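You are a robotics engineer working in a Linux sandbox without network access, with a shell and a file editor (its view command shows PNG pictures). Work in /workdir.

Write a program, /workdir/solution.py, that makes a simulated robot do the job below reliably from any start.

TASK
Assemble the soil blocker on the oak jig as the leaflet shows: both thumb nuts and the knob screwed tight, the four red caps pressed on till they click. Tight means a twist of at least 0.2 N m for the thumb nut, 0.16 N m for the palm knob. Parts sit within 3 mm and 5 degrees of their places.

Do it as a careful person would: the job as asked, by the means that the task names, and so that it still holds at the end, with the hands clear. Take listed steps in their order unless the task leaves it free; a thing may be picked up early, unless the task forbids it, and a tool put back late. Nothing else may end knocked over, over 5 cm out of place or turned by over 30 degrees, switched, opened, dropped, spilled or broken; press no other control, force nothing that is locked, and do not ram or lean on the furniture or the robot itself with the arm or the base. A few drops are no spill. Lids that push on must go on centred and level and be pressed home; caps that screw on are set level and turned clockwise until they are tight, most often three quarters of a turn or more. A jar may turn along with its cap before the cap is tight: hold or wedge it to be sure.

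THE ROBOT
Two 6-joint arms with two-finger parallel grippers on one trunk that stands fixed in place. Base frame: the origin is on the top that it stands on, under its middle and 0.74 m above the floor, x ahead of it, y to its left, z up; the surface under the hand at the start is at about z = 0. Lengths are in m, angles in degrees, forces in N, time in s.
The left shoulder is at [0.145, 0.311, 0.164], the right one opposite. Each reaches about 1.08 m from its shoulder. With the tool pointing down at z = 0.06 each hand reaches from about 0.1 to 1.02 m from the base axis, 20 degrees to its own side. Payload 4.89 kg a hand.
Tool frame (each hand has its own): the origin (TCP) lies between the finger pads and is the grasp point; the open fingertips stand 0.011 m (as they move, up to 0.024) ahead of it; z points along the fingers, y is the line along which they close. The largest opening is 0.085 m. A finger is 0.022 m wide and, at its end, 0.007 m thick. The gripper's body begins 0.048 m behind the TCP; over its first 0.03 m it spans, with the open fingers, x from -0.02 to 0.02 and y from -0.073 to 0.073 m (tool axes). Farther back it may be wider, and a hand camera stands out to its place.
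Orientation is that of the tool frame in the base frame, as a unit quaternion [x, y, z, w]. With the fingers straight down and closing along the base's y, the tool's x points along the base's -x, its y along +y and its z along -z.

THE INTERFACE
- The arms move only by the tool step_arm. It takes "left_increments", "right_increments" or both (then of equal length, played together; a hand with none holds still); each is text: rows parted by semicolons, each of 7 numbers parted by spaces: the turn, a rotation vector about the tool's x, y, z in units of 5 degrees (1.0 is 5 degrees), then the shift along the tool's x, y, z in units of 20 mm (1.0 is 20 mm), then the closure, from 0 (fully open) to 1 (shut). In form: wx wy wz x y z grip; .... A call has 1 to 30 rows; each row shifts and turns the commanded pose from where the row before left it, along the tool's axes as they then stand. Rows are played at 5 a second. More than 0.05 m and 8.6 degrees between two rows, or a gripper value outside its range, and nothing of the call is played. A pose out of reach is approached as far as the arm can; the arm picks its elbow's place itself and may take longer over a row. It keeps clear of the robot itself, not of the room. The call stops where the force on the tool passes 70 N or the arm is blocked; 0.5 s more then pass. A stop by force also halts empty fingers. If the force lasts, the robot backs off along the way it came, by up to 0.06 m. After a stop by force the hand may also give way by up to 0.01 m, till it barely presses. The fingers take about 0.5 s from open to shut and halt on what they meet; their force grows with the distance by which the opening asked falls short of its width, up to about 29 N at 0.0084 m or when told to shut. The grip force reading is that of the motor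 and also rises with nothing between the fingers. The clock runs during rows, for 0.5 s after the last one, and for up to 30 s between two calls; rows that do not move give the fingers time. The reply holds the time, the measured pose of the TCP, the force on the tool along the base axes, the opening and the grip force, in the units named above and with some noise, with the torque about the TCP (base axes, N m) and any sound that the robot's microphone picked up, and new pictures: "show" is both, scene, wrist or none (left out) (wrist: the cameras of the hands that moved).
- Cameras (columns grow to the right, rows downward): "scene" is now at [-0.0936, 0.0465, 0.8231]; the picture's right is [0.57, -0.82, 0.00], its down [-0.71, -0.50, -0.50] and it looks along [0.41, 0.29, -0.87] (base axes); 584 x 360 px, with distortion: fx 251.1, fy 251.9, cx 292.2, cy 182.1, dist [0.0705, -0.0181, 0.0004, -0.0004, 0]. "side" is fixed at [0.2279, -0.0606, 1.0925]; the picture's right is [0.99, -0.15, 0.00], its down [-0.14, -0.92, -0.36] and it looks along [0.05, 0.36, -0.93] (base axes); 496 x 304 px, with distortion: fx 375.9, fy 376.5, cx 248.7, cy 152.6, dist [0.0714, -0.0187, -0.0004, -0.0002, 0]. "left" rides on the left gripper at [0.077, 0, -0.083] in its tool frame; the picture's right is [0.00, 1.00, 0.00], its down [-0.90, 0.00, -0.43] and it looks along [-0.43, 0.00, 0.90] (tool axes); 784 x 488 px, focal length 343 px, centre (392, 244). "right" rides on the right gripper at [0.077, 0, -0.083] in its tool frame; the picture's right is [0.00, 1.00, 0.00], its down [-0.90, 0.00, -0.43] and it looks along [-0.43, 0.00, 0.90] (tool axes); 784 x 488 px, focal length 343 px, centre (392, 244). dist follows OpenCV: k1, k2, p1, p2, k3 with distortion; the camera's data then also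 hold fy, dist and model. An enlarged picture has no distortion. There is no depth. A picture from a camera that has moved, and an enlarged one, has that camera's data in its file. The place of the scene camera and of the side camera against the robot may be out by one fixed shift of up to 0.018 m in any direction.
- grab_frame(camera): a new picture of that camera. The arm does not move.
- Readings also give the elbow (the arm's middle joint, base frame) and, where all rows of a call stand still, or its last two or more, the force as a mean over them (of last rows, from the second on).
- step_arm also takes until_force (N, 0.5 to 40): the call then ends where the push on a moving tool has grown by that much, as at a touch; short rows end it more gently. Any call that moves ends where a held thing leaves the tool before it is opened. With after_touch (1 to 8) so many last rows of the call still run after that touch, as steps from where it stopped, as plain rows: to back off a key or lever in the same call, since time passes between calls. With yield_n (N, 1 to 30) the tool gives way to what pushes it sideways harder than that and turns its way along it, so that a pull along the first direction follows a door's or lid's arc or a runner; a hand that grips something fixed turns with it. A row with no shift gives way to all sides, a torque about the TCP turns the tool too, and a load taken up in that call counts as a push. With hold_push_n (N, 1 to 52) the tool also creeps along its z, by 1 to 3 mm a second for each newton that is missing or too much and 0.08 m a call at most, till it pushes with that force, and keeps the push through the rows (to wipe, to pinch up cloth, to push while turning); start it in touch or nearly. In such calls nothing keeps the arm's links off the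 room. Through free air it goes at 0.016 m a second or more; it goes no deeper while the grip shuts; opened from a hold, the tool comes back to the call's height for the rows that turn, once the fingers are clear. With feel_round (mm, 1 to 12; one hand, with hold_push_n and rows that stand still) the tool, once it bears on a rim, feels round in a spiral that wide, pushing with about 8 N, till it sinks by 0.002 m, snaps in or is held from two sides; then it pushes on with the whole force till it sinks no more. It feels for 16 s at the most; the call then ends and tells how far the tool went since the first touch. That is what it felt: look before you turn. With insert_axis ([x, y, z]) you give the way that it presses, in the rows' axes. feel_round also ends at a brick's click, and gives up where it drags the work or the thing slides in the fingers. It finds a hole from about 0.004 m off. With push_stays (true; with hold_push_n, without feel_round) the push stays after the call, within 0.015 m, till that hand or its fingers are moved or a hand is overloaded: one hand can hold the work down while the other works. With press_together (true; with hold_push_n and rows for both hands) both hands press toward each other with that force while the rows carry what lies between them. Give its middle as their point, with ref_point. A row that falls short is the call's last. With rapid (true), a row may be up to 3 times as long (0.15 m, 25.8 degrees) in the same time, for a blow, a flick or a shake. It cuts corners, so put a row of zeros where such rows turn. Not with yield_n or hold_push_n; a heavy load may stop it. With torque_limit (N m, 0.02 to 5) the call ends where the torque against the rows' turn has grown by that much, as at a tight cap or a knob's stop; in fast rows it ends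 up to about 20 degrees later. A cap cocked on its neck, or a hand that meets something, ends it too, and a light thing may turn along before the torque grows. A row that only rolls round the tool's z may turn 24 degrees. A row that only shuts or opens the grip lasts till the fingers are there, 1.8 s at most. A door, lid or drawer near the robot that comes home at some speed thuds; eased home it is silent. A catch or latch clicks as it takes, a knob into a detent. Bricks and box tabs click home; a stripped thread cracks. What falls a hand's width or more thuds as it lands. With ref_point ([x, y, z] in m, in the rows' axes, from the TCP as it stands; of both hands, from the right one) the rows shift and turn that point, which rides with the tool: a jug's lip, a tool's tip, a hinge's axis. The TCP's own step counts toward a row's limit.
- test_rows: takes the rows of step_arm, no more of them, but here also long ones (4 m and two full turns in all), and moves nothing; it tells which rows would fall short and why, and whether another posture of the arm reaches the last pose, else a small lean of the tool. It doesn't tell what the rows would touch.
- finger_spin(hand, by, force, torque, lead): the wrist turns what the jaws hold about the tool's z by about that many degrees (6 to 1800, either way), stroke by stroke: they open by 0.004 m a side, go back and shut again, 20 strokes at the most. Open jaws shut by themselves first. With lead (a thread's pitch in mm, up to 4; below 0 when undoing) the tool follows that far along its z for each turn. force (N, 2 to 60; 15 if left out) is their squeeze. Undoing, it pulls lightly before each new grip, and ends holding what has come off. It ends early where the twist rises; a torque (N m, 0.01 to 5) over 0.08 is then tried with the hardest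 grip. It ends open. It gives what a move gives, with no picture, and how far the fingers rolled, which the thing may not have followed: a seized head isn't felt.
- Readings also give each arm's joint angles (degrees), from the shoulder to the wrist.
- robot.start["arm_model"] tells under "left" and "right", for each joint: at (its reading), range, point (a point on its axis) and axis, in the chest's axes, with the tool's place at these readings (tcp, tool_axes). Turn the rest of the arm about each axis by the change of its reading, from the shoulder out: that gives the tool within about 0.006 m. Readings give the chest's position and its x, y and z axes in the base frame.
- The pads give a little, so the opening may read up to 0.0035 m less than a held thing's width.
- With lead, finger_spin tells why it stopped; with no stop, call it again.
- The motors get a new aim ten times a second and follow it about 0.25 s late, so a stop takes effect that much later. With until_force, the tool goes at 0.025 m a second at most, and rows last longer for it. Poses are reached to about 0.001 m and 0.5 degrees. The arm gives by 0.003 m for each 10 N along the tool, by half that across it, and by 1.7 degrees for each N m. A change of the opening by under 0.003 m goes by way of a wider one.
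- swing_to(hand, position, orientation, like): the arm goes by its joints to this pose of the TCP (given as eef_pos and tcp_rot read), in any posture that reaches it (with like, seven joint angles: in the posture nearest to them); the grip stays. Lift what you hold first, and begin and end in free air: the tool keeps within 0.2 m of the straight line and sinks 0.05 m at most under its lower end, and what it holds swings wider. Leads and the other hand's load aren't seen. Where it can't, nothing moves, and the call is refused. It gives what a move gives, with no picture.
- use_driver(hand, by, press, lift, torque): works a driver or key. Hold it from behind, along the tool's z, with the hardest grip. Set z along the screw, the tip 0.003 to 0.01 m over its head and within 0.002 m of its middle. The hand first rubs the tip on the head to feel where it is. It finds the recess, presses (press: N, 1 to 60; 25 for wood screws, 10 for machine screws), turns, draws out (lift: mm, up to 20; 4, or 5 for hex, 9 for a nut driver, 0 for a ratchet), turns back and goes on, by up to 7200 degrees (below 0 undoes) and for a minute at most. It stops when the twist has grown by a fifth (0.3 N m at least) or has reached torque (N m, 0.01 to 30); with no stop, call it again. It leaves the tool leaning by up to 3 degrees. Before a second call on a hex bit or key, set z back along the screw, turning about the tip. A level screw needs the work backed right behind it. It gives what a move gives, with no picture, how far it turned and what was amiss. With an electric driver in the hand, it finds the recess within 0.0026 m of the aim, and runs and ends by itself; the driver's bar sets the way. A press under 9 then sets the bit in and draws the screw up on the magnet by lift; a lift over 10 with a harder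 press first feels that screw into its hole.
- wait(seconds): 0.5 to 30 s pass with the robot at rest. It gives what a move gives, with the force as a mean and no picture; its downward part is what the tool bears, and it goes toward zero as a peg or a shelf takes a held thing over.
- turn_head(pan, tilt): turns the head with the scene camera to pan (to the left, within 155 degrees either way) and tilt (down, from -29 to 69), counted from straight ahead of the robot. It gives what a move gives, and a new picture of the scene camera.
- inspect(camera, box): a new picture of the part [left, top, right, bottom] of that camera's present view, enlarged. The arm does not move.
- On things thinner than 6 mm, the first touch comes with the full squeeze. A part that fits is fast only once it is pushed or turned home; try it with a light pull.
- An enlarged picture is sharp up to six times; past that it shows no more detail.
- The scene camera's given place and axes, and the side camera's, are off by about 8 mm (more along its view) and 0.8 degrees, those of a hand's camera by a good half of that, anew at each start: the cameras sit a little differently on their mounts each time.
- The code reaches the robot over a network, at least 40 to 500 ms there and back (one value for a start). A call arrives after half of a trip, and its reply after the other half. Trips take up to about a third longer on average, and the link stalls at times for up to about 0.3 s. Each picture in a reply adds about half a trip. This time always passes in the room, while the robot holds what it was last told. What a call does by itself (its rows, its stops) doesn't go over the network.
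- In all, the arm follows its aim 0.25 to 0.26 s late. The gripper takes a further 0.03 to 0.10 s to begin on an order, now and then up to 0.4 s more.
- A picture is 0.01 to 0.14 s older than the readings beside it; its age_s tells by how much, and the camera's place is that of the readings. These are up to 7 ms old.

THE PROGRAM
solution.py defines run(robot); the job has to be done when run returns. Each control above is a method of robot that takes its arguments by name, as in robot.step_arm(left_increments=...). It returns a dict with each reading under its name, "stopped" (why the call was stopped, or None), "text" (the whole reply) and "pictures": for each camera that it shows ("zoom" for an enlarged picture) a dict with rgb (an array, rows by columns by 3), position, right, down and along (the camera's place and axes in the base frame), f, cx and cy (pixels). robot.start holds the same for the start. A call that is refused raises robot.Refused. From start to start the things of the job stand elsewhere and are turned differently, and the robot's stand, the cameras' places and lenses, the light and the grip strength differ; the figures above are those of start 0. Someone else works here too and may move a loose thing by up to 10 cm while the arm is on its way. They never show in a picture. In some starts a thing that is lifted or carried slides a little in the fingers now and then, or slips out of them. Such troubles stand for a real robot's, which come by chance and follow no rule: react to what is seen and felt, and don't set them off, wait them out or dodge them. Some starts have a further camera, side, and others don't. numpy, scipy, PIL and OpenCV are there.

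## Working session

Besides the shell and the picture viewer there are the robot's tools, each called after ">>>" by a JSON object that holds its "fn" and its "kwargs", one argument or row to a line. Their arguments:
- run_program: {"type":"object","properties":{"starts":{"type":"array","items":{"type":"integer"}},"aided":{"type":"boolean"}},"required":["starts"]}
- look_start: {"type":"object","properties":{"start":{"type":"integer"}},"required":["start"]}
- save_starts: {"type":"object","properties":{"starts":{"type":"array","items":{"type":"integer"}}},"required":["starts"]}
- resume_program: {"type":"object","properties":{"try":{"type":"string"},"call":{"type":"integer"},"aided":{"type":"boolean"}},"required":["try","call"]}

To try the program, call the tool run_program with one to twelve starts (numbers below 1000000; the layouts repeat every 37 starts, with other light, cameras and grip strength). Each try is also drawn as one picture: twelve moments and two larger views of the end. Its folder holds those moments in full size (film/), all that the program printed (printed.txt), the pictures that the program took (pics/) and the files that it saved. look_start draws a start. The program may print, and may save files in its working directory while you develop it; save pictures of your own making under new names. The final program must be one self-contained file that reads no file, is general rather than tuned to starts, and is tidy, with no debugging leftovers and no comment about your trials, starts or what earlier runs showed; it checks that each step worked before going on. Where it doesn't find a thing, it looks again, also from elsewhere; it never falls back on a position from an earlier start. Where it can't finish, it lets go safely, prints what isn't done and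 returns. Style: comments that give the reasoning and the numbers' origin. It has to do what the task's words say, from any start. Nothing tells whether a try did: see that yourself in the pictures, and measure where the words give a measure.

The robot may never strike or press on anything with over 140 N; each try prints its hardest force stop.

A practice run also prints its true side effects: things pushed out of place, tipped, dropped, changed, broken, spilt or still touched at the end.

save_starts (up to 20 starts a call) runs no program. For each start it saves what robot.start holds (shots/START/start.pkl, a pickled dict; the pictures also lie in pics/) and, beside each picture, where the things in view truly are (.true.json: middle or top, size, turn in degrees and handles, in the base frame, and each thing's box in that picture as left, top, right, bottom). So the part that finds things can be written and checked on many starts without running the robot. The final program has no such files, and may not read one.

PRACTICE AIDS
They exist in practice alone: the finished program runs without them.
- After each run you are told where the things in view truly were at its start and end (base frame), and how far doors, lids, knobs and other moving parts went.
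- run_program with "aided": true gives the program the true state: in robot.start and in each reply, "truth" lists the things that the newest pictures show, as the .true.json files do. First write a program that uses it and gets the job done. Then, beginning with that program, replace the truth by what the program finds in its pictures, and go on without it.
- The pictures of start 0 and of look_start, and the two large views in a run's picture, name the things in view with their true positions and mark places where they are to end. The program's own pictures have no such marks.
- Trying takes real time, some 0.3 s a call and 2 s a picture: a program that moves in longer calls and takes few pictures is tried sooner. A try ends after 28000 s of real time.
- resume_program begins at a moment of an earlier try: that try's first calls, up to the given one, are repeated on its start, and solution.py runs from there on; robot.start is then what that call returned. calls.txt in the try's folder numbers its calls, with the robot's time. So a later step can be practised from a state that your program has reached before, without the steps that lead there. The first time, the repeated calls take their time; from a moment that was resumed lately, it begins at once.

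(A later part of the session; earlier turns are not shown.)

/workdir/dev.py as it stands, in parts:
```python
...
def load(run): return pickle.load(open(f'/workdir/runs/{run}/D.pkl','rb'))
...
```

View /workdir/v/ends_20_25.png

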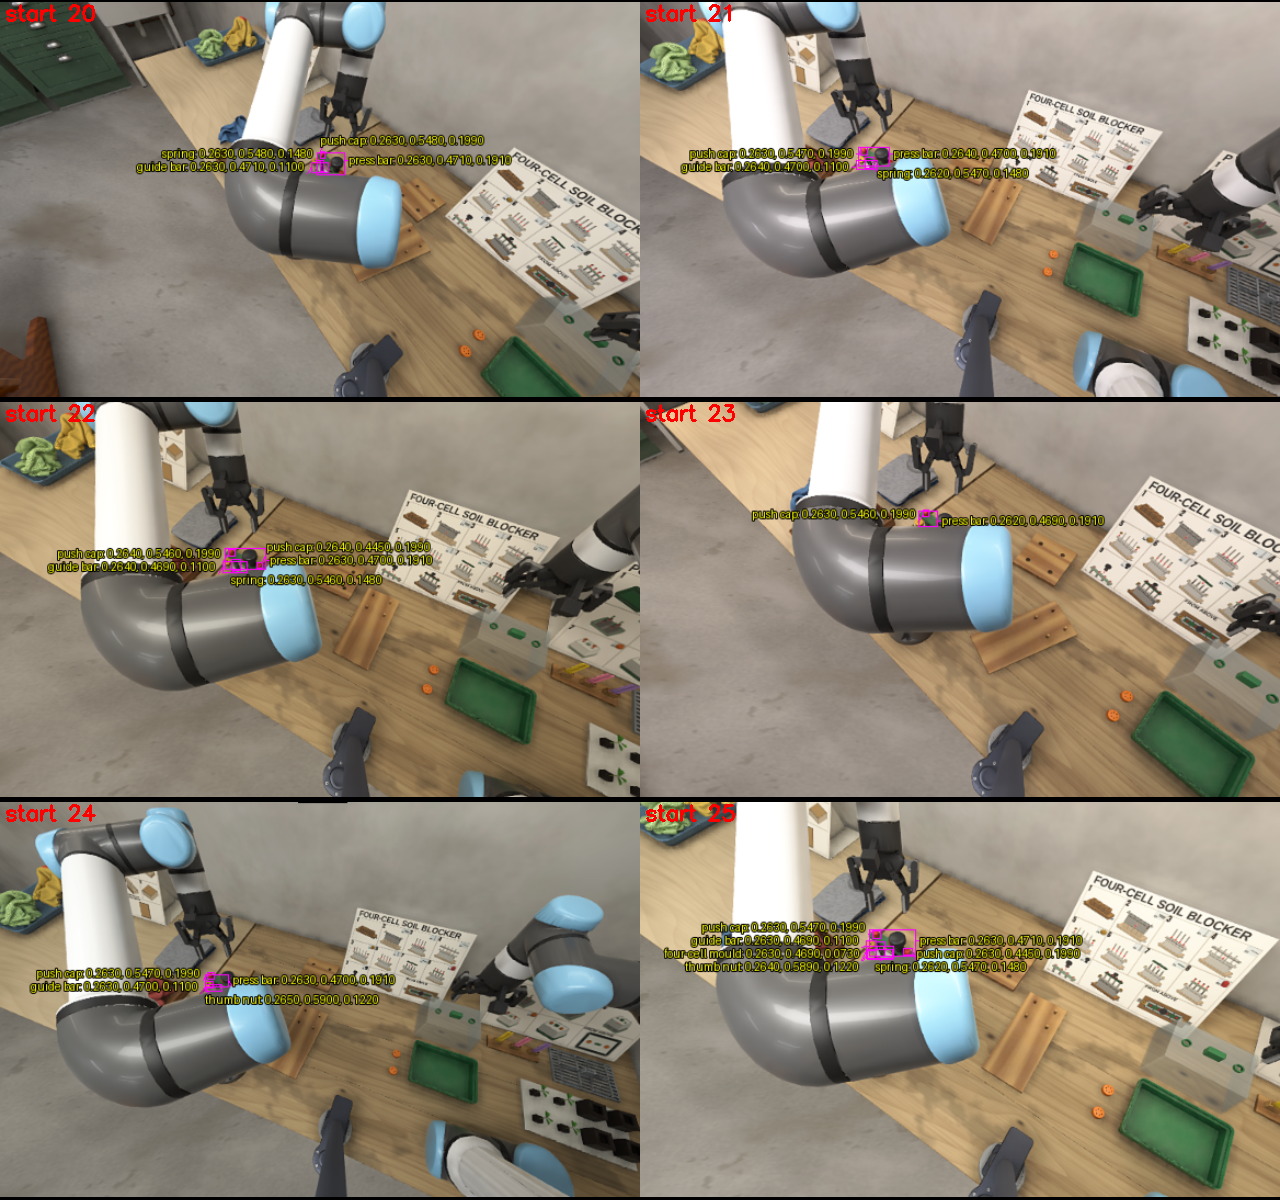

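>>> {"fn": "run_program", "kwargs": {
  "starts": [26,27,28,29,30,31],
  "aided": false
}}

```text
start 26: the program ran to its end; ended at 1769 s after 985 calls; force stops 0; side effects: none; picture: runs/051_start26/film.png
truly, at the start (base frame, m): four-cell mould middle [0.55, 0.516, 0.053], turned -98.0 degrees; guide bar middle [0.352, 0.516, 0.019], turned -92.0 degrees; press bar middle [0.412, 0.514, 0.025], turned -92.0 degrees; ejector middle [0.456, 0.315, 0.077], turned -96.0 degrees; spring middle [0.41, 0.135, 0.041], turned 88.0 degrees; ejector middle [0.535, 0.306, 0.077], turned -96.0 degrees; spring middle [0.408, 0.071, 0.041], turned 88.0 degrees; ejector middle [0.447, 0.236, 0.077], turned -96.0 degrees; spring middle [0.467, 0.133, 0.041], turned 88.0 degrees; ejector middle [0.527, 0.227, 0.077], turned -96.0 degrees; spring middle [0.465, 0.069, 0.041], turned 88.0 degrees; push cap middle [0.296, 0.139, 0.016], turned 88.0 degrees; push cap middle [0.294, 0.075, 0.016], turned 88.0 degrees; push cap middle [0.353, 0.137, 0.016], turned 88.0 degrees; push cap middle [0.351, 0.073, 0.016], turned 88.0 degrees; thumb nut middle [0.239, 0.141, 0.015], turned 88.0 degrees
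truly, at the end (base frame, m): four-cell mould middle [0.263, 0.469, 0.073], turned -91.0 degrees; guide bar middle [0.263, 0.469, 0.11], turned -91.0 degrees; press bar middle [0.263, 0.47, 0.191], turned 90.0 degrees; ejector middle [0.263, 0.547, 0.129], turned -91.0 degrees; spring middle [0.263, 0.393, 0.147], turned 65.0 degrees; ejector middle [0.264, 0.443, 0.129], turned -90.0 degrees; spring middle [0.264, 0.495, 0.147], turned 87.0 degrees; ejector middle [0.264, 0.495, 0.129], turned -91.0 degrees; spring middle [0.264, 0.444, 0.148], turned 57.0 degrees; ejector middle [0.263, 0.393, 0.129], turned -91.0 degrees; spring middle [0.262, 0.547, 0.147], turned 59.0 degrees; push cap middle [0.264, 0.495, 0.199], turned 47.0 degrees; push cap middle [0.264, 0.443, 0.199], turned 118.0 degrees; push cap middle [0.263, 0.393, 0.199], turned 88.0 degrees; push cap middle [0.263, 0.547, 0.199], turned 87.0 degrees; thumb nut middle [0.265, 0.589, 0.122], turned 55.0 degrees
thumb nut 1: tight at 0.48 N m
thumb nut 2: tight at 0.42 N m
cap 1: clicked
cap 2: clicked
cap 3: clicked
cap 4: clicked
knob 1: tight at 0.30 N m

start 27: the program ran to its end; ended at 1837 s after 1199 calls; force stops 0; side effects: none; picture: runs/051_start27/film.png
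truly, at the start (base frame, m): four-cell mould middle [0.494, 0.533, 0.053], turned -91.0 degrees; guide bar middle [0.35, 0.418, 0.019], turned -91.0 degrees; press bar middle [0.41, 0.417, 0.025], turned -91.0 degrees; ejector middle [0.499, 0.306, 0.077], turned -80.0 degrees; spring middle [0.339, 0.193, 0.041], turned 85.0 degrees; ejector middle [0.578, 0.32, 0.077], turned -80.0 degrees; spring middle [0.334, 0.129, 0.041], turned 85.0 degrees; ejector middle [0.513, 0.227, 0.077], turned -80.0 degrees; spring middle [0.396, 0.188, 0.041], turned 85.0 degrees; ejector middle [0.591, 0.241, 0.077], turned -80.0 degrees; spring middle [0.391, 0.125, 0.041], turned 85.0 degrees; push cap middle [0.225, 0.202, 0.016], turned 85.0 degrees; push cap middle [0.22, 0.138, 0.016], turned 85.0 degrees; push cap middle [0.282, 0.197, 0.016], turned 85.0 degrees; push cap middle [0.277, 0.134, 0.016], turned 85.0 degrees; thumb nut middle [0.169, 0.206, 0.015], turned 85.0 degrees
truly, at the end (base frame, m): four-cell mould middle [0.263, 0.469, 0.073], turned -91.0 degrees; guide bar middle [0.264, 0.47, 0.11], turned -91.0 degrees; press bar middle [0.263, 0.471, 0.191], turned 89.0 degrees; ejector middle [0.263, 0.547, 0.129], turned -91.0 degrees; spring middle [0.264, 0.496, 0.147], turned 85.0 degrees; ejector middle [0.263, 0.496, 0.129], turned -1.0 degrees; spring middle [0.263, 0.548, 0.147], turned 104.0 degrees; ejector middle [0.263, 0.445, 0.129], turned -91.0 degrees; spring middle [0.263, 0.445, 0.147], turned 37.0 degrees; ejector middle [0.263, 0.393, 0.129], turned -91.0 degrees; spring middle [0.264, 0.393, 0.147], turned 84.0 degrees; push cap middle [0.263, 0.393, 0.199], turned 85.0 degrees; push cap middle [0.263, 0.445, 0.199], turned 115.0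 degrees; push cap middle [0.263, 0.496, 0.199], turned 42.0 degrees; push cap middle [0.263, 0.547, 0.199], turned 84.0 degrees; thumb nut middle [0.261, 0.349, 0.122], turned 31.0 degrees
thumb nut 1: tight at 0.28 N m
thumb nut 2: tight at 0.29 N m
press bar 1: it has slid in the fingers
cap 1: clicked
cap 2: clicked
cap 3: clicked
cap 4: clicked
knob 1: it slipped from the fingers
knob 1: tight at 0.26 N m

start 28: the program ran to its end; ended at 1780 s after 1026 calls; force stops 0; side effects: none; picture: runs/051_start28/film.png
truly, at the start (base frame, m): four-cell mould middle [0.504, 0.517, 0.053], turned -93.0 degrees; guide bar middle [0.354, 0.479, 0.019], turned -89.0 degrees; press bar middle [0.414, 0.48, 0.025], turned -89.0 degrees; ejector middle [0.458, 0.304, 0.077], turned -92.0 degrees; spring middle [0.422, 0.133, 0.041], turned 91.0 degrees; ejector middle [0.538, 0.301, 0.077], turned -92.0 degrees; spring middle [0.423, 0.069, 0.041], turned 91.0 degrees; ejector middle [0.456, 0.224, 0.077], turned -92.0 degrees; spring middle [0.479, 0.133, 0.041], turned 91.0 degrees; ejector middle [0.536, 0.221, 0.077], turned -92.0 degrees; spring middle [0.48, 0.069, 0.041], turned 91.0 degrees; push cap middle [0.308, 0.131, 0.016], turned 91.0 degrees; push cap middle [0.309, 0.067, 0.016], turned 91.0 degrees; push cap middle [0.365, 0.132, 0.016], turned 91.0 degrees; push cap middle [0.366, 0.068, 0.016], turned 91.0 degrees; thumb nut middle [0.251, 0.13, 0.015], turned 91.0 degrees
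truly, at the end (base frame, m): four-cell mould middle [0.263, 0.47, 0.073], turned -91.0 degrees; guide bar middle [0.263, 0.47, 0.11], turned -90.0 degrees; press bar middle [0.263, 0.469, 0.191], turned 90.0 degrees; ejector middle [0.264, 0.496, 0.129], turned -91.0 degrees; spring middle [0.264, 0.393, 0.148], turned 74.0 degrees; ejector middle [0.263, 0.547, 0.129], turned -91.0 degrees; spring middle [0.262, 0.548, 0.148], turned 102.0 degrees; ejector middle [0.264, 0.445, 0.129], turned -91.0 degrees; spring middle [0.264, 0.444, 0.147], turned 75.0 degrees; ejector middle [0.264, 0.393, 0.129], turned -89.0 degrees; spring middle [0.264, 0.496, 0.147], turned 86.0 degrees; push cap middle [0.263, 0.547, 0.199], turned 62.0 degrees; push cap middle [0.264, 0.445, 0.199], turned -103.0 degrees; push cap middle [0.264, 0.393, 0.199], turned 32.0 degrees; push cap middle [0.264, 0.496, 0.199], turned 61.0 degrees; thumb nut middle [0.265, 0.59, 0.122], turned 59.0 degrees
thumb nut 1: tight at 0.42 N m
thumb nut 2: tight at 0.38 N m
cap 1: it slipped from the fingers
cap 1: clicked
cap 2: clicked
cap 3: it slipped from the fingers
cap 3: clicked
cap 4: clicked
knob 1: tight at 0.27 N m

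start 29: the program ran to its end; ended at 1544 s after 957 calls; force stops 0; side effects: none; picture: runs/051_start29/film.png
truly, at the start (base frame, m): four-cell mould middle [0.508, 0.516, 0.053], turned -97.0 degrees; guide bar middle [0.363, 0.47, 0.019], turned -90.0 degrees; press bar middle [0.423, 0.47, 0.025], turned -90.0 degrees; ejector middle [0.475, 0.315, 0.077], turned -90.0 degrees; spring middle [0.415, 0.142, 0.041], turned 90.0 degrees; ejector middle [0.555, 0.315, 0.077], turned -90.0 degrees; spring middle [0.415, 0.078, 0.041], turned 90.0 degrees; ejector middle [0.475, 0.235, 0.077], turned -90.0 degrees; spring middle [0.472, 0.142, 0.041], turned 90.0 degrees; ejector middle [0.555, 0.235, 0.077], turned -90.0 degrees; spring middle [0.472, 0.078, 0.041], turned 90.0 degrees; push cap middle [0.301, 0.142, 0.016], turned 90.0 degrees; push cap middle [0.301, 0.078, 0.016], turned 90.0 degrees; push cap middle [0.358, 0.142, 0.016], turned 90.0 degrees; push cap middle [0.358, 0.078, 0.016], turned 90.0 degrees; thumb nut middle [0.244, 0.142, 0.015], turned 90.0 degrees
truly, at the end (base frame, m): four-cell mould middle [0.263, 0.47, 0.073], turned -91.0 degrees; guide bar middle [0.263, 0.47, 0.11], turned -91.0 degrees; press bar middle [0.263, 0.47, 0.191], turned -91.0 degrees; ejector middle [0.263, 0.547, 0.129], turned -91.0 degrees; spring middle [0.262, 0.393, 0.148], turned 75.0 degrees; ejector middle [0.263, 0.496, 0.129], turned -90.0 degrees; spring middle [0.262, 0.548, 0.148], turned 98.0 degrees; ejector middle [0.262, 0.445, 0.129], turned -91.0 degrees; spring middle [0.264, 0.495, 0.148], turned 10.0 degrees; ejector middle [0.262, 0.394, 0.129], turned -91.0 degrees; spring middle [0.262, 0.445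, 0.147], turned 85.0 degrees; push cap middle [0.263, 0.496, 0.199], turned 50.0 degrees; push cap middle [0.263, 0.547, 0.199], turned 89.0 degrees; push cap middle [0.262, 0.445, 0.199], turned 130.0 degrees; push cap middle [0.262, 0.394, 0.199], turned 100.0 degrees; thumb nut middle [0.261, 0.35, 0.122], turned 2.0 degrees
thumb nut 1: tight at 0.52 N m
thumb nut 2: tight at 0.34 N m
cap 1: clicked
cap 2: clicked
cap 3: clicked
cap 4: clicked
knob 1: tight at 0.30 N m

start 30: the program ran to its end; ended at 2154 s after 1325 calls; force stops 0; side effects: none; picture: runs/051_start30/film.png
truly, at the start (base frame, m): four-cell mould middle [0.539, 0.512, 0.053], turned -78.0 degrees; guide bar middle [0.377, 0.521, 0.019], turned -87.0 degrees; press bar middle [0.437, 0.524, 0.025], turned -87.0 degrees; ejector middle [0.481, 0.314, 0.077], turned -86.0 degrees; spring middle [0.365, 0.14, 0.041], turned 89.0 degrees; ejector middle [0.56, 0.32, 0.077], turned -86.0 degrees; spring middle [0.364, 0.076, 0.041], turned 89.0 degrees; ejector middle [0.487, 0.234, 0.077], turned -86.0 degrees; spring middle [0.422, 0.139, 0.041], turned 89.0 degrees; ejector middle [0.566, 0.24, 0.077], turned -86.0 degrees; spring middle [0.421, 0.075, 0.041], turned 89.0 degrees; push cap middle [0.251, 0.141, 0.016], turned 89.0 degrees; push cap middle [0.25, 0.077, 0.016], turned 89.0 degrees; push cap middle [0.307, 0.076, 0.016], turned 89.0 degrees; thumb nut middle [0.194, 0.142, 0.015], turned 89.0 degrees; thumb nut middle [0.193, 0.078, 0.015], turned 89.0 degrees
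truly, at the end (base frame, m): four-cell mould middle [0.263, 0.471, 0.073], turned -91.0 degrees; guide bar middle [0.263, 0.472, 0.11], turned -91.0 degrees; press bar middle [0.263, 0.472, 0.191], turned -90.0 degrees; ejector middle [0.263, 0.548, 0.129], turned -1.0 degrees; spring middle [0.263, 0.548, 0.148], turned 38.0 degrees; ejector middle [0.262, 0.445, 0.129], turned -90.0 degrees; spring middle [0.262, 0.496, 0.148], turned 90.0 degrees; ejector middle [0.263, 0.497, 0.129], turned -90.0 degrees; spring middle [0.264, 0.394, 0.147], turned 68.0 degrees; ejector middle [0.263, 0.394, 0.129], turned -90.0 degrees; spring middle [0.263, 0.445, 0.147], turned 59.0 degrees; push cap middle [0.262, 0.445, 0.199], turned 20.0 degrees; push cap middle [0.263, 0.394, 0.199], turned 89.0 degrees; push cap middle [0.263, 0.548, 0.199], turned 89.0 degrees; push cap middle [0.263, 0.497, 0.199], turned 59.0 degrees; thumb nut middle [0.265, 0.591, 0.122], turned 58.0 degrees
ejector 1: it slipped from the fingers
ejector 1: the fingers did not get round it
ejector 1: the fingers did not get round it
ejector 1: the fingers did not get round it
ejector 1: it slipped from the fingers
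ejector 1: the fingers did not get round it
thumb nut 1: tight at 0.48 N m
thumb nut 2: tight at 0.34 N m
cap 1: clicked
cap 2: clicked
cap 3: clicked
cap 4: clicked
knob 1: tight at 0.29 N m

start 31: the program ran to its end; ended at 1654 s after 927 calls; force stops 0; side effects: none; picture: runs/051_start31/film.png
truly, at the start (base frame, m): four-cell mould middle [0.537, 0.513, 0.053], turned -97.0 degrees; guide bar middle [0.383, 0.531, 0.019], turned -104.0 degrees; press bar middle [0.442, 0.517, 0.025], turned -104.0 degrees; ejector middle [0.489, 0.32, 0.077], turned -96.0 degrees; spring middle [0.295, 0.211, 0.041], turned 94.0 degrees; ejector middle [0.569, 0.312, 0.077], turned -96.0 degrees; spring middle [0.299, 0.147, 0.041], turned 94.0 degrees; ejector middle [0.482, 0.24, 0.077], turned -96.0 degrees; spring middle [0.352, 0.214, 0.041], turned 94.0 degrees; ejector middle [0.561, 0.232, 0.077], turned -96.0 degrees; spring middle [0.356, 0.151, 0.041], turned 94.0 degrees; push cap middle [0.181, 0.204, 0.016], turned 94.0 degrees; push cap middle [0.185, 0.14, 0.016], turned 94.0 degrees; push cap middle [0.238, 0.207, 0.016], turned 94.0 degrees; push cap middle [0.242, 0.143, 0.016], turned 94.0 degrees; thumb nut middle [0.125, 0.2, 0.015], turned 94.0 degrees
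truly, at the end (base frame, m): four-cell mould middle [0.263, 0.47, 0.073], turned -91.0 degrees; guide bar middle [0.263, 0.47, 0.11], turned -91.0 degrees; press bar middle [0.262, 0.47, 0.191], turned 90.0 degrees; ejector middle [0.263, 0.547, 0.129], turned -91.0 degrees; spring middle [0.261, 0.444, 0.147], turned 94.0 degrees; ejector middle [0.263, 0.496, 0.129], turned 180.0 degrees; spring middle [0.262, 0.496, 0.148], turned 41.0 degrees; ejector middle [0.263, 0.393, 0.129], turned -90.0 degrees; spring middle [0.264, 0.393, 0.147], turned 76.0 degrees; ejector middle [0.262, 0.445, 0.129], turned -91.0 degrees; spring middle [0.262, 0.548, 0.147], turned 109.0 degrees; push cap middle [0.263, 0.393, 0.199], turned 99.0 degrees; push cap middle [0.263, 0.547, 0.199], turned 64.0 degrees; push cap middle [0.262, 0.445, 0.199], turned 14.0 degrees; push cap middle [0.263, 0.496, 0.199], turned 64.0 degrees; thumb nut middle [0.261, 0.35, 0.122], turned 59.0 degrees
thumb nut 1: tight at 0.50 N m
thumb nut 2: tight at 0.40 N m
cap 1: clicked
cap 2: clicked
cap 3: clicked
cap 4: clicked
knob 1: tight at 0.33 N m
```

```bash
cd /workdir && ls runs/051_start30/pics | grep png | sort -n | tr '\n' ' ' | cut -c1-2500; echo; cat runs/051_start30/pics/$(ls runs/051_start30/pics | grep zoom.json | sort -n | head -1); echo; python - <<'EOF'
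import cv2, glob, numpy as np, os, json
T=[]
for s in range(26,32):
    F=sorted(glob.glob(f'runs/051_start{s}/pics/*.png'),key=lambda f:int(os.path.basename(f).split('_')[0]))
    # last picture = knob on its seat; last wide one from above the jig = press bar with caps and nuts
    def wide(f):
        d=json.load(open(f[:-4]+'.json')); p=np.array(d['position']); return abs(p[0]-0.263)<0.06 and abs(p[1]-0.47)<0.03 and p[2]>0.33 and d['f']<900
    W=[f for f in F if wide(f)]
    for f in (W[-1],F[-1]):
        e=cv2.resize(cv2.imread(f),(392,244),interpolation=cv2.INTER_AREA); cv2.putText(e,f'{s} {os.path.basename(f)[:-4]}',(5,16),0,0.5,(0,0,255),2); T.append(e)
cv2.imwrite('v/ends_26_31.png',np.vstack([np.hstack(T[i:i+4]) for i in (0,4,8)]))
EOF
```

```text
000_left.png 000_right.png 000_scene.png 000_side.png 003_left.png 006_left.png 008_left.png 011_left.png 013_left.png 016_left.png 018_left.png 021_left.png 023_left.png 026_left.png 037_left.png 043_left.png 048_left.png 058_zoom.png 059_zoom.png 066_zoom.png 072_zoom.png 082_zoom.png 087_left.png 091_left.png 096_left.png 100_left.png 105_left.png 110_left.png 114_left.png 119_left.png 123_left.png 133_zoom.png 145_zoom.png 149_left.png 153_left.png 158_left.png 162_left.png 166_left.png 171_left.png 175_left.png 179_left.png 184_left.png 198_zoom.png 212_zoom.png 222_zoom.png 226_left.png 231_left.png 235_left.png 239_left.png 244_left.png 248_left.png 252_left.png 257_left.png 261_left.png 271_zoom.png 280_zoom.png 285_left.png 289_left.png 293_left.png 297_left.png 302_left.png 306_left.png 310_left.png 314_left.png 319_left.png 324_left.png 328_left.png 332_left.png 336_left.png 341_left.png 345_left.png 349_left.png 353_left.png 357_left.png 361_left.png 366_left.png 370_left.png 374_left.png 378_left.png 383_left.png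 400_zoom.png 411_zoom.png 415_left.png 419_left.png 423_left.png 427_left.png 431_left.png 436_left.png 440_left.png 444_left.png 448_left.png 463_zoom.png 472_zoom.png 481_zoom.png 485_left.png 489_left.png 494_left.png 498_left.png 502_left.png 506_left.png 510_left.png 514_left.png 518_left.png 536_zoom.png 541_zoom.png 545_zoom.png 554_zoom.png 555_zoom.png 561_zoom.png 566_zoom.png 570_zoom.png 579_zoom.png 580_zoom.png 587_zoom.png 592_zoom.png 596_zoom.png 604_zoom.png 605_zoom.png 611_zoom.png 617_zoom.png 621_zoom.png 630_zoom.png 634_zoom.png 640_zoom.png 645_left.png 650_left.png 660_zoom.png 661_zoom.png 667_zoom.png 674_zoom.png 680_zoom.png 688_zoom.png 857_zoom.png 865_zoom.png 870_zoom.png 874_zoom.png 883_zoom.png 969_zoom.png 979_zoom.png 984_zoom.png 990_zoom.png 1000_zoom.png 1001_zoom.png 1012_zoom.png 1017_zoom.png 1022_zoom.png 1031_zoom.png 1032_zoom.png 1042_zoom.png 1048_zoom.png 1054_zoom.png 1065_zoom.png 1066_zoom.png 1075_zoom.png 1080_zoom.png 1086_zoom.png 1096_zoom.png 1097_zoom.png 1098_zoom.png 1099_zoom.png 1100_zoom.png 1110_zoom.png 1117_left.png 1121_left.png 1130_zoom.png 1131_zoom.png 1141_zoom.png 1147_zoom.png 1151_zoom.png 1160_zoom.png 1161_zoom.png 1178_zoom.png 1185_zoom.png 1191_zoom.png 1201_zoom.png 1202_zoom.png 1218_zoom.png 1225_zoom.png 1230_zoom.png 1248_zoom.png 1249_zoom.png 1256_zoom.png 1261_zoom.png 1265_zoom.png 1279_zoom.png 1280_zoom.png 1287_zoom.png 1295_zoom.png 1300_zo

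{"position": [0.2726, 0.47, 0.3808], "right": [-0.0003, 1.0, -0.0003], "down": [0.9999, 0.0004, 0.0108], "along": [0.0108, -0.0003, -0.9999], "f": 752.8, "cx": 395.3, "cy": 276.9, "age_s": 0.033}
```

View /workdir/v/ends_26_31.png

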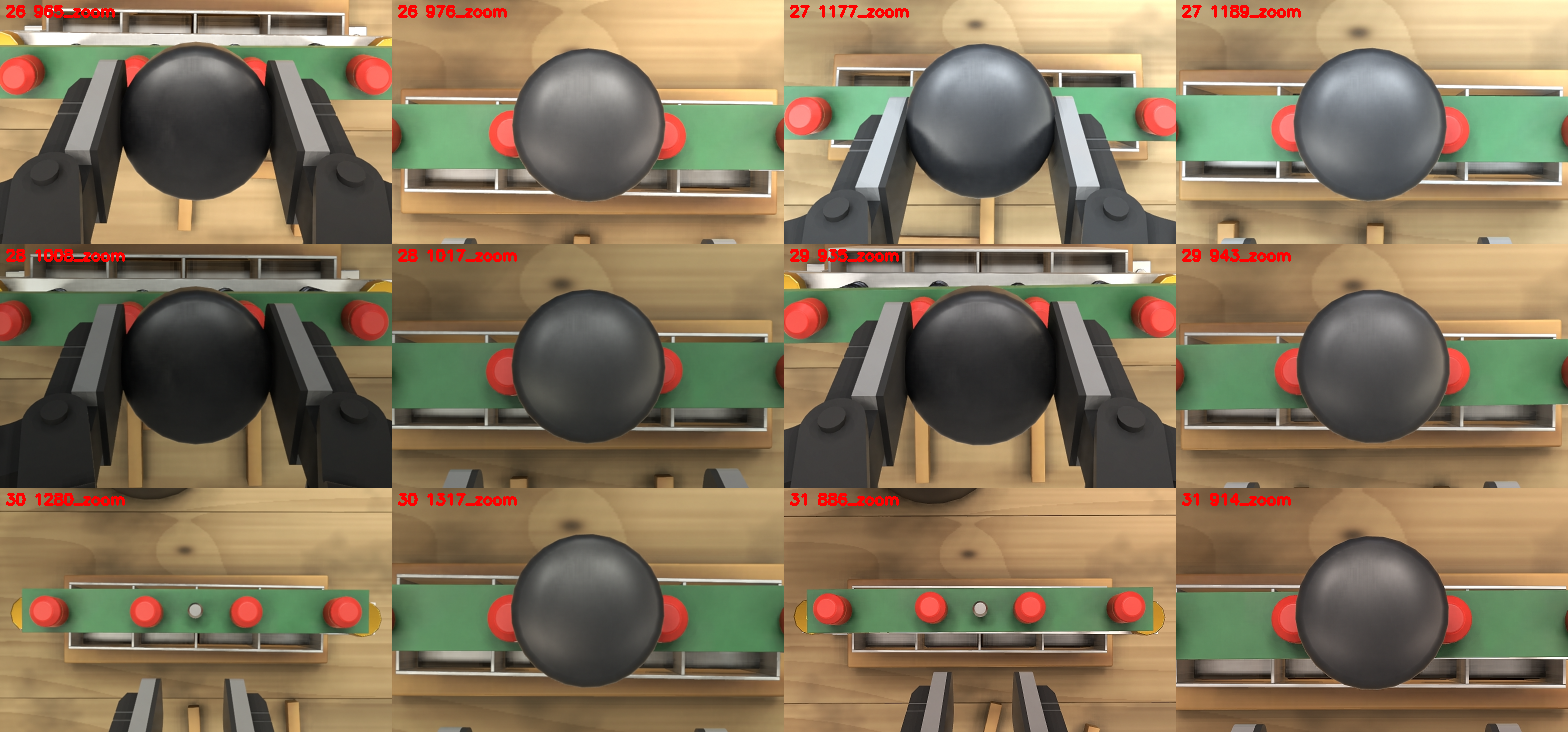

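```bash
cd /workdir && python - <<'EOF'
import cv2, glob, numpy as np, os, json
T=[]
def add(f,s):
    e=cv2.resize(cv2.imread(f),(392,244),interpolation=cv2.INTER_AREA); cv2.putText(e,f'{s} {os.path.basename(f)[:-4]}',(5,16),0,0.5,(0,0,255),2); T.append(e)
for n in '072_zoom 087_left 105_left 133_zoom 166_left 198_zoom 212_zoom 244_left 271_zoom 366_left 400_zoom 431_left 463_zoom 472_zoom 502_left 536_zoom 541_zoom 545_zoom 554_zoom'.split():
    f=f'runs/051_start30/pics/{n}.png'; add(f,30); d=json.load(open(f[:-4]+'.json')); print(n,d['position'],d['along'])
F=sorted(glob.glob('runs/051_start27/pics/*.png'),key=lambda f:int(os.path.basename(f).split('_')[0]))
def wide(f):
    d=json.load(open(f[:-4]+'.json')); p=np.array(d['position']); return np.linalg.norm(p-[0.2726,0.47,0.3808])<0.006 and d['f']<900 and d['along'][2]<-0.999
add([f for f in F if wide(f)][-2],27)
cv2.imwrite('v/s30.png',np.vstack([np.hstack(T[i:i+4]) for i in range(0,20,4)]))
EOF
sed -n '66,150p' runs/051_start30/calls.txt | grep -v test_rows | tr '\n' ';'
```

```text
072_zoom [0.4571, 0.3123, 0.2817] [-0.0802, -0.0062, -0.9967]
087_left [0.4324, 0.4266, 0.3313] [0.0038, 0.0035, -1.0]
105_left [0.4602, 0.3821, 0.2789] [0.0103, -0.0038, -0.9999]
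133_zoom [0.4218, 0.5404, 0.1007] [0.1728, -0.9003, -0.3995]
166_left [0.4608, 0.3832, 0.2789] [0.0014, -0.0, -1.0]
198_zoom [0.4173, 0.5642, 0.1338] [0.1504, -0.7659, -0.6252]
212_zoom [0.4156, 0.5653, 0.1338] [0.1505, -0.7662, -0.6247]
244_left [0.4603, 0.3866, 0.2792] [0.007, -0.0026, -1.0]
271_zoom [0.4171, 0.5876, 0.1382] [0.1365, -0.7628, -0.6321]
366_left [0.4602, 0.3879, 0.2785] [0.0081, -0.0004, -1.0]
400_zoom [0.4248, 0.5521, 0.1173] [0.1538, -0.8972, -0.4141]
431_left [0.4604, 0.39, 0.2788] [0.0055, -0.0002, -1.0]
463_zoom [0.4215, 0.55, 0.1068] [0.1754, -0.8456, -0.5042]
472_zoom [0.4162, 0.5519, 0.1067] [0.1974, -0.8406, -0.5044]
502_left [0.4606, 0.3887, 0.2796] [0.0067, 0.0015, -1.0]
536_zoom [0.4235, 0.5471, 0.1174] [0.162, -0.8901, -0.426]
541_zoom [0.422, 0.5477, 0.0977] [0.1695, -0.8886, -0.4262]
545_zoom [0.2915, 0.547, 0.2951] [-0.3503, 0.0094, -0.9366]
554_zoom [0.2734, 0.4698, 0.3808] [0.0042, 0.0029, -1.0]
67 127.1 s step_arm;68 127.3 s inspect;71 131.5 s step_arm;72 131.7 s grab_frame;75 136.4 s step_arm;76 136.5 s grab_frame;79 143.5 s step_arm;80 143.7 s grab_frame;83 148.4 s step_arm;84 148.7 s grab_frame;87 154.9 s step_arm;88 155.1 s grab_frame;91 159.8 s step_arm;92 159.9 s grab_frame;95 167.0 s step_arm;96 167.2 s grab_frame;99 171.8 s step_arm;100 172.0 s grab_frame;103 177.7 s step_arm;104 177.9 s grab_frame;110 183.0 s step_arm;112 188.3 s step_arm;113 188.5 s inspect;114 190.3 s step_arm;115 191.3 s step_arm;116 194.0 s step_arm;117 195.3 s step_arm;118 196.3 s step_arm;119 198.2 s step_arm;122 205.4 s step_arm;123 205.5 s inspect;126 210.0 s step_arm;127 210.1 s grab_frame;130 214.8 s step_arm;131 215.0 s grab_frame;134 222.1 s step_arm;135 222.2 s grab_frame;138 226.9 s step_arm;139 227.0 s grab_frame;142 232.8 s step_arm;143 233.1 s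 grab_frame;146 237.9 s step_arm;147 238.1 s grab_frame;150 245.1 s step_arm;
```

View /workdir/v/s30.png

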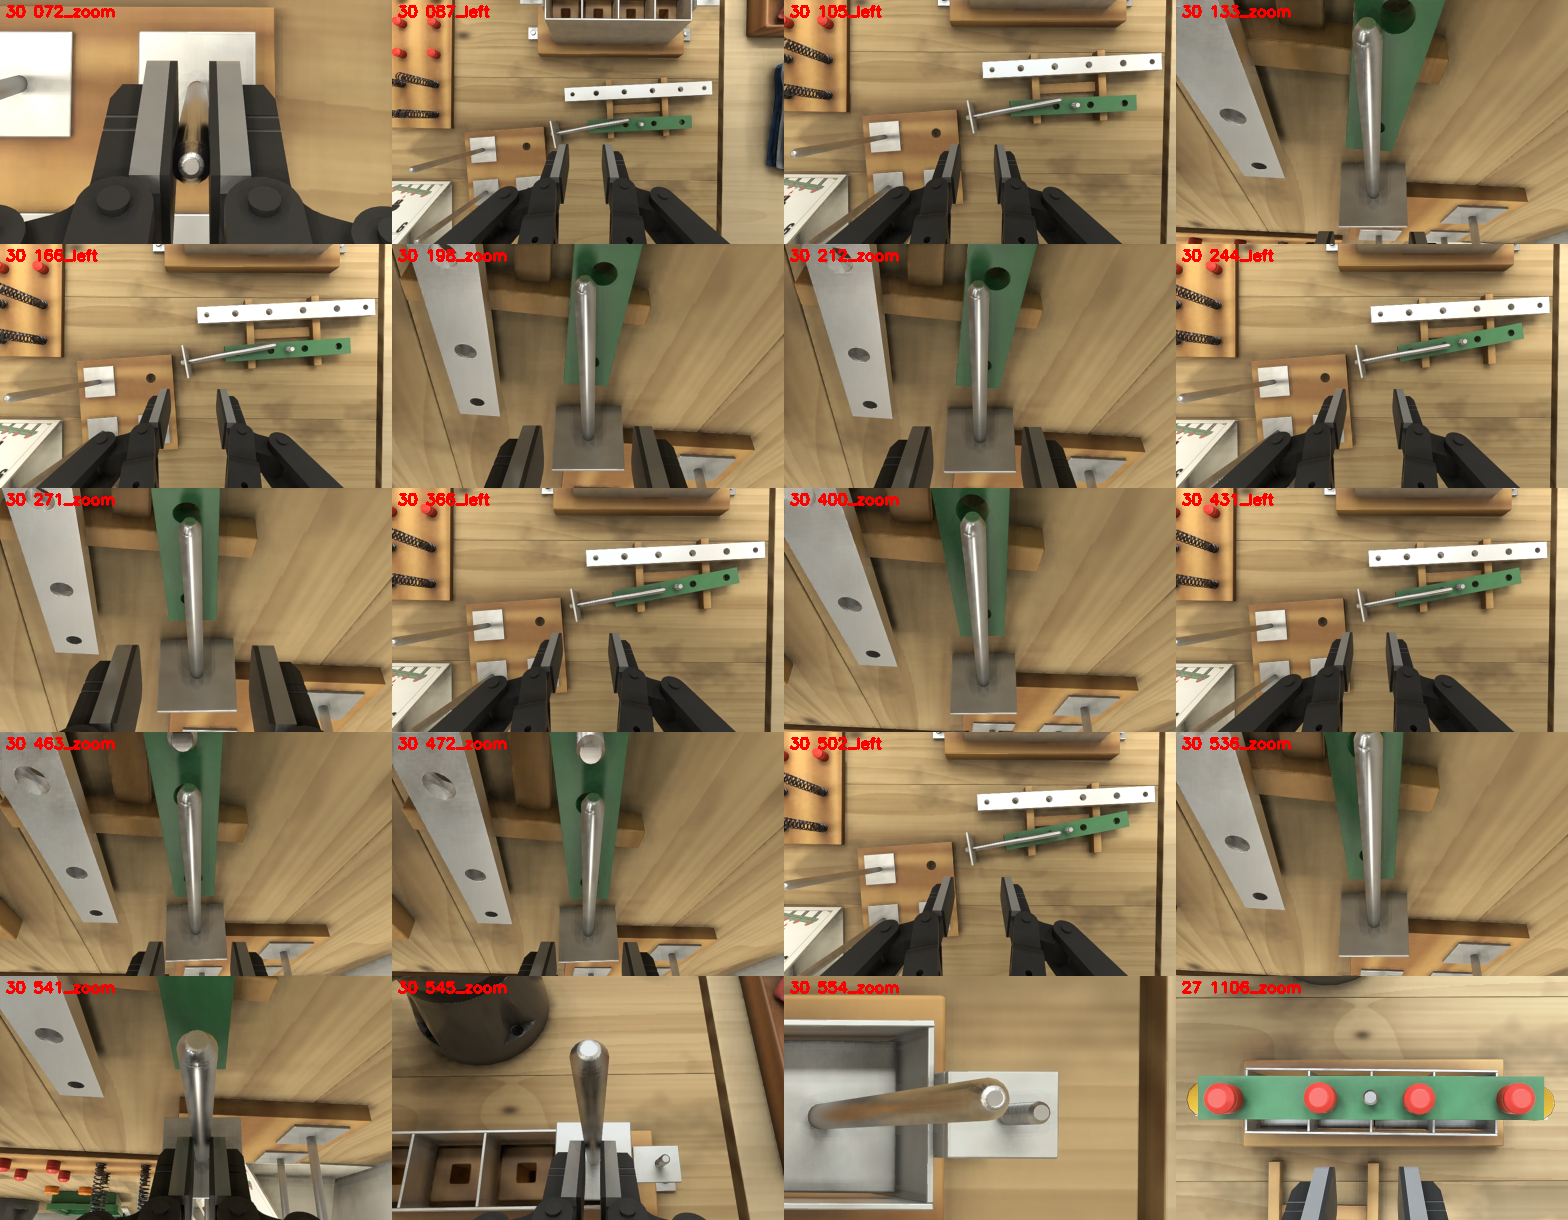

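```bash
cd /workdir && cp solution.py solution_051.py && sed -n 1,200p dev.py | cut -c1-220 | head -90; ls -la runs/049_start48
```

```text
import glob,pickle,json,time,os,sys
for _f in sorted(glob.glob('/workdir/src/*.py')):
    exec(compile(open(_f).read(),_f,'exec'))
np.set_printoptions(suppress=True,precision=2,linewidth=170)
def truth(s):
    T={}
    for f in glob.glob(f'/workdir/shots/{s}/pics/*.true.json'):
        for t in json.load(open(f))['things']: T[(t['name'],tuple(t['centre']))]=t
    return list(T.values())
def tile(ims,cols,out='/workdir/v/m1.png',w=None):
    ims=[np.clip(i,0,255).astype(np.uint8) for i in ims]
    ims=[np.dstack([i]*3) if i.ndim==2 else i for i in ims]
    if w: ims=[cv2.resize(i,(w,i.shape[0]*w//i.shape[1]),interpolation=cv2.INTER_AREA) for i in ims]
    H=max(i.shape[0] for i in ims);W=max(i.shape[1] for i in ims)
    M=np.zeros((-(-len(ims)//cols)*H,cols*W,3),np.uint8)
    for k,i in enumerate(ims):
        r,c=divmod(k,cols);M[r*H:r*H+i.shape[0],c*W:c*W+i.shape[1]]=i
    cv2.imwrite(out,M[...,::-1])
M0=np.r_[np.radians([0.435,-0.09,-0.28]),np.array([3.75,-0.67,3.27])/1000]
def draw(v,items,k=2,fingers_too=False):
    im=cv2.resize(v.rgb,None,fx=k,fy=k,interpolation=cv2.INTER_CUBIC)
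    def dots(P,col):
        for q in v.project(P):
            if abs(q).max()<5000: cv2.circle(im,tuple(np.round(((q+.5)*k-.5)*8).astype(int)),12*k,col,-1,cv2.LINE_AA,3)
    for shape,pose in items:
        P=pose.carry(shape.edges_from(pose.inv().carry(v.p))[0]); dots(P[v.shows(P)],(0,255,255))
    if fingers_too:
        for f in v.fingers:
            q=v.project(v.tool.carry(f.hull.points)); q=q[abs(q).max(1)<1e4]
            if len(q)>2: cv2.polylines(im,[cv2.convexHull((q*k).astype(np.int32))],True,(255,0,255),k)
    return im
def fmt(p): return f'{p.p*1000} yaw {np.degrees(p.yaw):.1f} tilt {p.tilt:.1f}'
def load(run): return pickle.load(open(f'/workdir/runs/{run}/D.pkl','rb'))
def survey(s):
    D=load(f'009_start{s}'); m=pickle.load(open(f'/workdir/runs/009_start{s}/mount.pkl','rb'))
    m=m[0] if isinstance(m,tuple) else m
    return [View(p,0.085,m,np.zeros(3)) for p in D]
def crop(v,P,r,items=(),size=200):
    c=v.project(P); k=size/(2*r*v.f/v.depth(P))
    M=np.array([[k,0,size/2-k*c[0]],[0,k,size/2-k*c[1]]])
    im=cv2.warpAffine(v.rgb,M,(size,size),flags=cv2.INTER_CUBIC)
    for shape,pose in items:
        Q=pose.carry(shape.edges_from(pose.inv().carry(v.p))[0]); Q=Q[v.shows(Q)]
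        for q in v.project(Q)@M[:,:2].T+M[:,2]:
            if abs(q).max()<4000: cv2.circle(im,tuple(np.round(q*8).astype(int)),7,(0,255,255),-1,cv2.LINE_AA,3)
    return im
def stream(path):
    out=[]
    with open(path,'rb') as f:
        while True:
            try: out.append(pickle.load(f))
            except (EOFError,pickle.UnpicklingError): return out
SHAPES={s.name:s for s in (JIG,MOULD,EJECTOR,ROD,GUIDE_BAR,PRESS_BAR,NUT,SPRING,CAP,KNOB)}
class Run:
    def __init__(s,name):
        d=f'/workdir/runs/{name}'; s.dir=d
        s.raw=stream(d+'/views.pkl'); s.fits=stream(d+'/fits.pkl'); s.mount=s.raw[-1]['mount']; s.bias=s.raw[-1].get('bias',np.array([0,0,stream(d+'/states.pkl')[0].get('bench',0)])); s.c={}
    def view(s,n):
        if n not in s.c:
            p=dict(s.raw[n]); p['rgb']=cv2.imdecode(p['png'],1); s.c[n]=View(p,p['opening'],s.mount,s.bias)
        return s.c[n]
    def fits_of(s,n): return [f for f in s.fits if f['views'][-1]==n]
    def show(s,ns,cols=2,w=None,k=1):
        ims=[]
        for n in ns:
            F=s.fits_of(n); f=max(F,key=lambda f:np.nan_to_num(f['q'])) if F else None
            im=draw(s.view(n),[(SHAPES[f['shape']],Pose(*f['end']))] if f else [],k=k)
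            cv2.putText(im,f"v{n} {f['who'] if f else ''} {f['q'] if f else 0:.2f}",(5,20),0,0.6,(255,255,0),2); ims.append(im)
        tile(ims,cols,w=w)
class FakeHand:
    def reaches(s,*a): return True
def job_at(run,call=None):
    S=stream(f'/workdir/runs/{run}'+'/states.pkl')
    d=S[-1] if call is None else [s for s in S if s['calls']==call][0]
    s=Job.__new__(Job); s.hand=FakeHand()
    s.bench=d.get('bench',0); s.jig, s.spare, s.last_seen = Thing(JIG, Pose(*d['jig'])), d['spare'], d['last_seen']
    s.loose={p:[Thing(p.shape, Pose(*q)) for q in d['loose'][i]] for i,p in enumerate(PARTS)}
    s.fitted={p:[Thing(p.shape, Pose(*q)) for q in d['fitted'][i]] for i,p in enumerate(PARTS)}
    for t in s.things()[1:]: t.pose=t.pose.shifted(-s.bench*UP)
    s.done={p:d['done'][i] for i,p in enumerate(PARTS)}
    s.stands=[]; s.failed=[]
    if isinstance(s.spare,tuple): s.spare=Pose(*s.spare)
    if call!=S[0]['calls']:
        j0=job_at(run,S[0]['calls']); s.stands=j0.stands
    else: s.place_stands()
    return s
def _old_heading(tool):
    x,y,_=tool.at(0,0,-0.242)-ARM_BASE
    return np.degrees(np.arctan2(y, x) + np.arcsin(0.134 / max(np.hypot(x, y), 0.134)))
def fit_for(R,n):
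total 2516
drwxr-xr-x   2 agent agent    4096 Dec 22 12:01 .
drwxr-xr-x 136 agent agent    4096 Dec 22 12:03 ..
-rw-r--r--   1 agent agent   21042 Jan  1  1970 calls.txt
-rw-r--r--   1 agent agent 1672801 Jan  1  1970 film.png
-rw-r--r--   1 agent agent  478430 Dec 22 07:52 fits.pkl
-rw-r--r--   1 agent agent   26060 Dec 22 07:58 log.txt
-rw-r--r--   1 agent agent      39 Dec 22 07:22 printed.txt
-rw-r--r--   1 agent agent  109099 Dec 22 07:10 solution.py
-rw-r--r--   1 agent agent  245311 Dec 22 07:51 states.pkl
```

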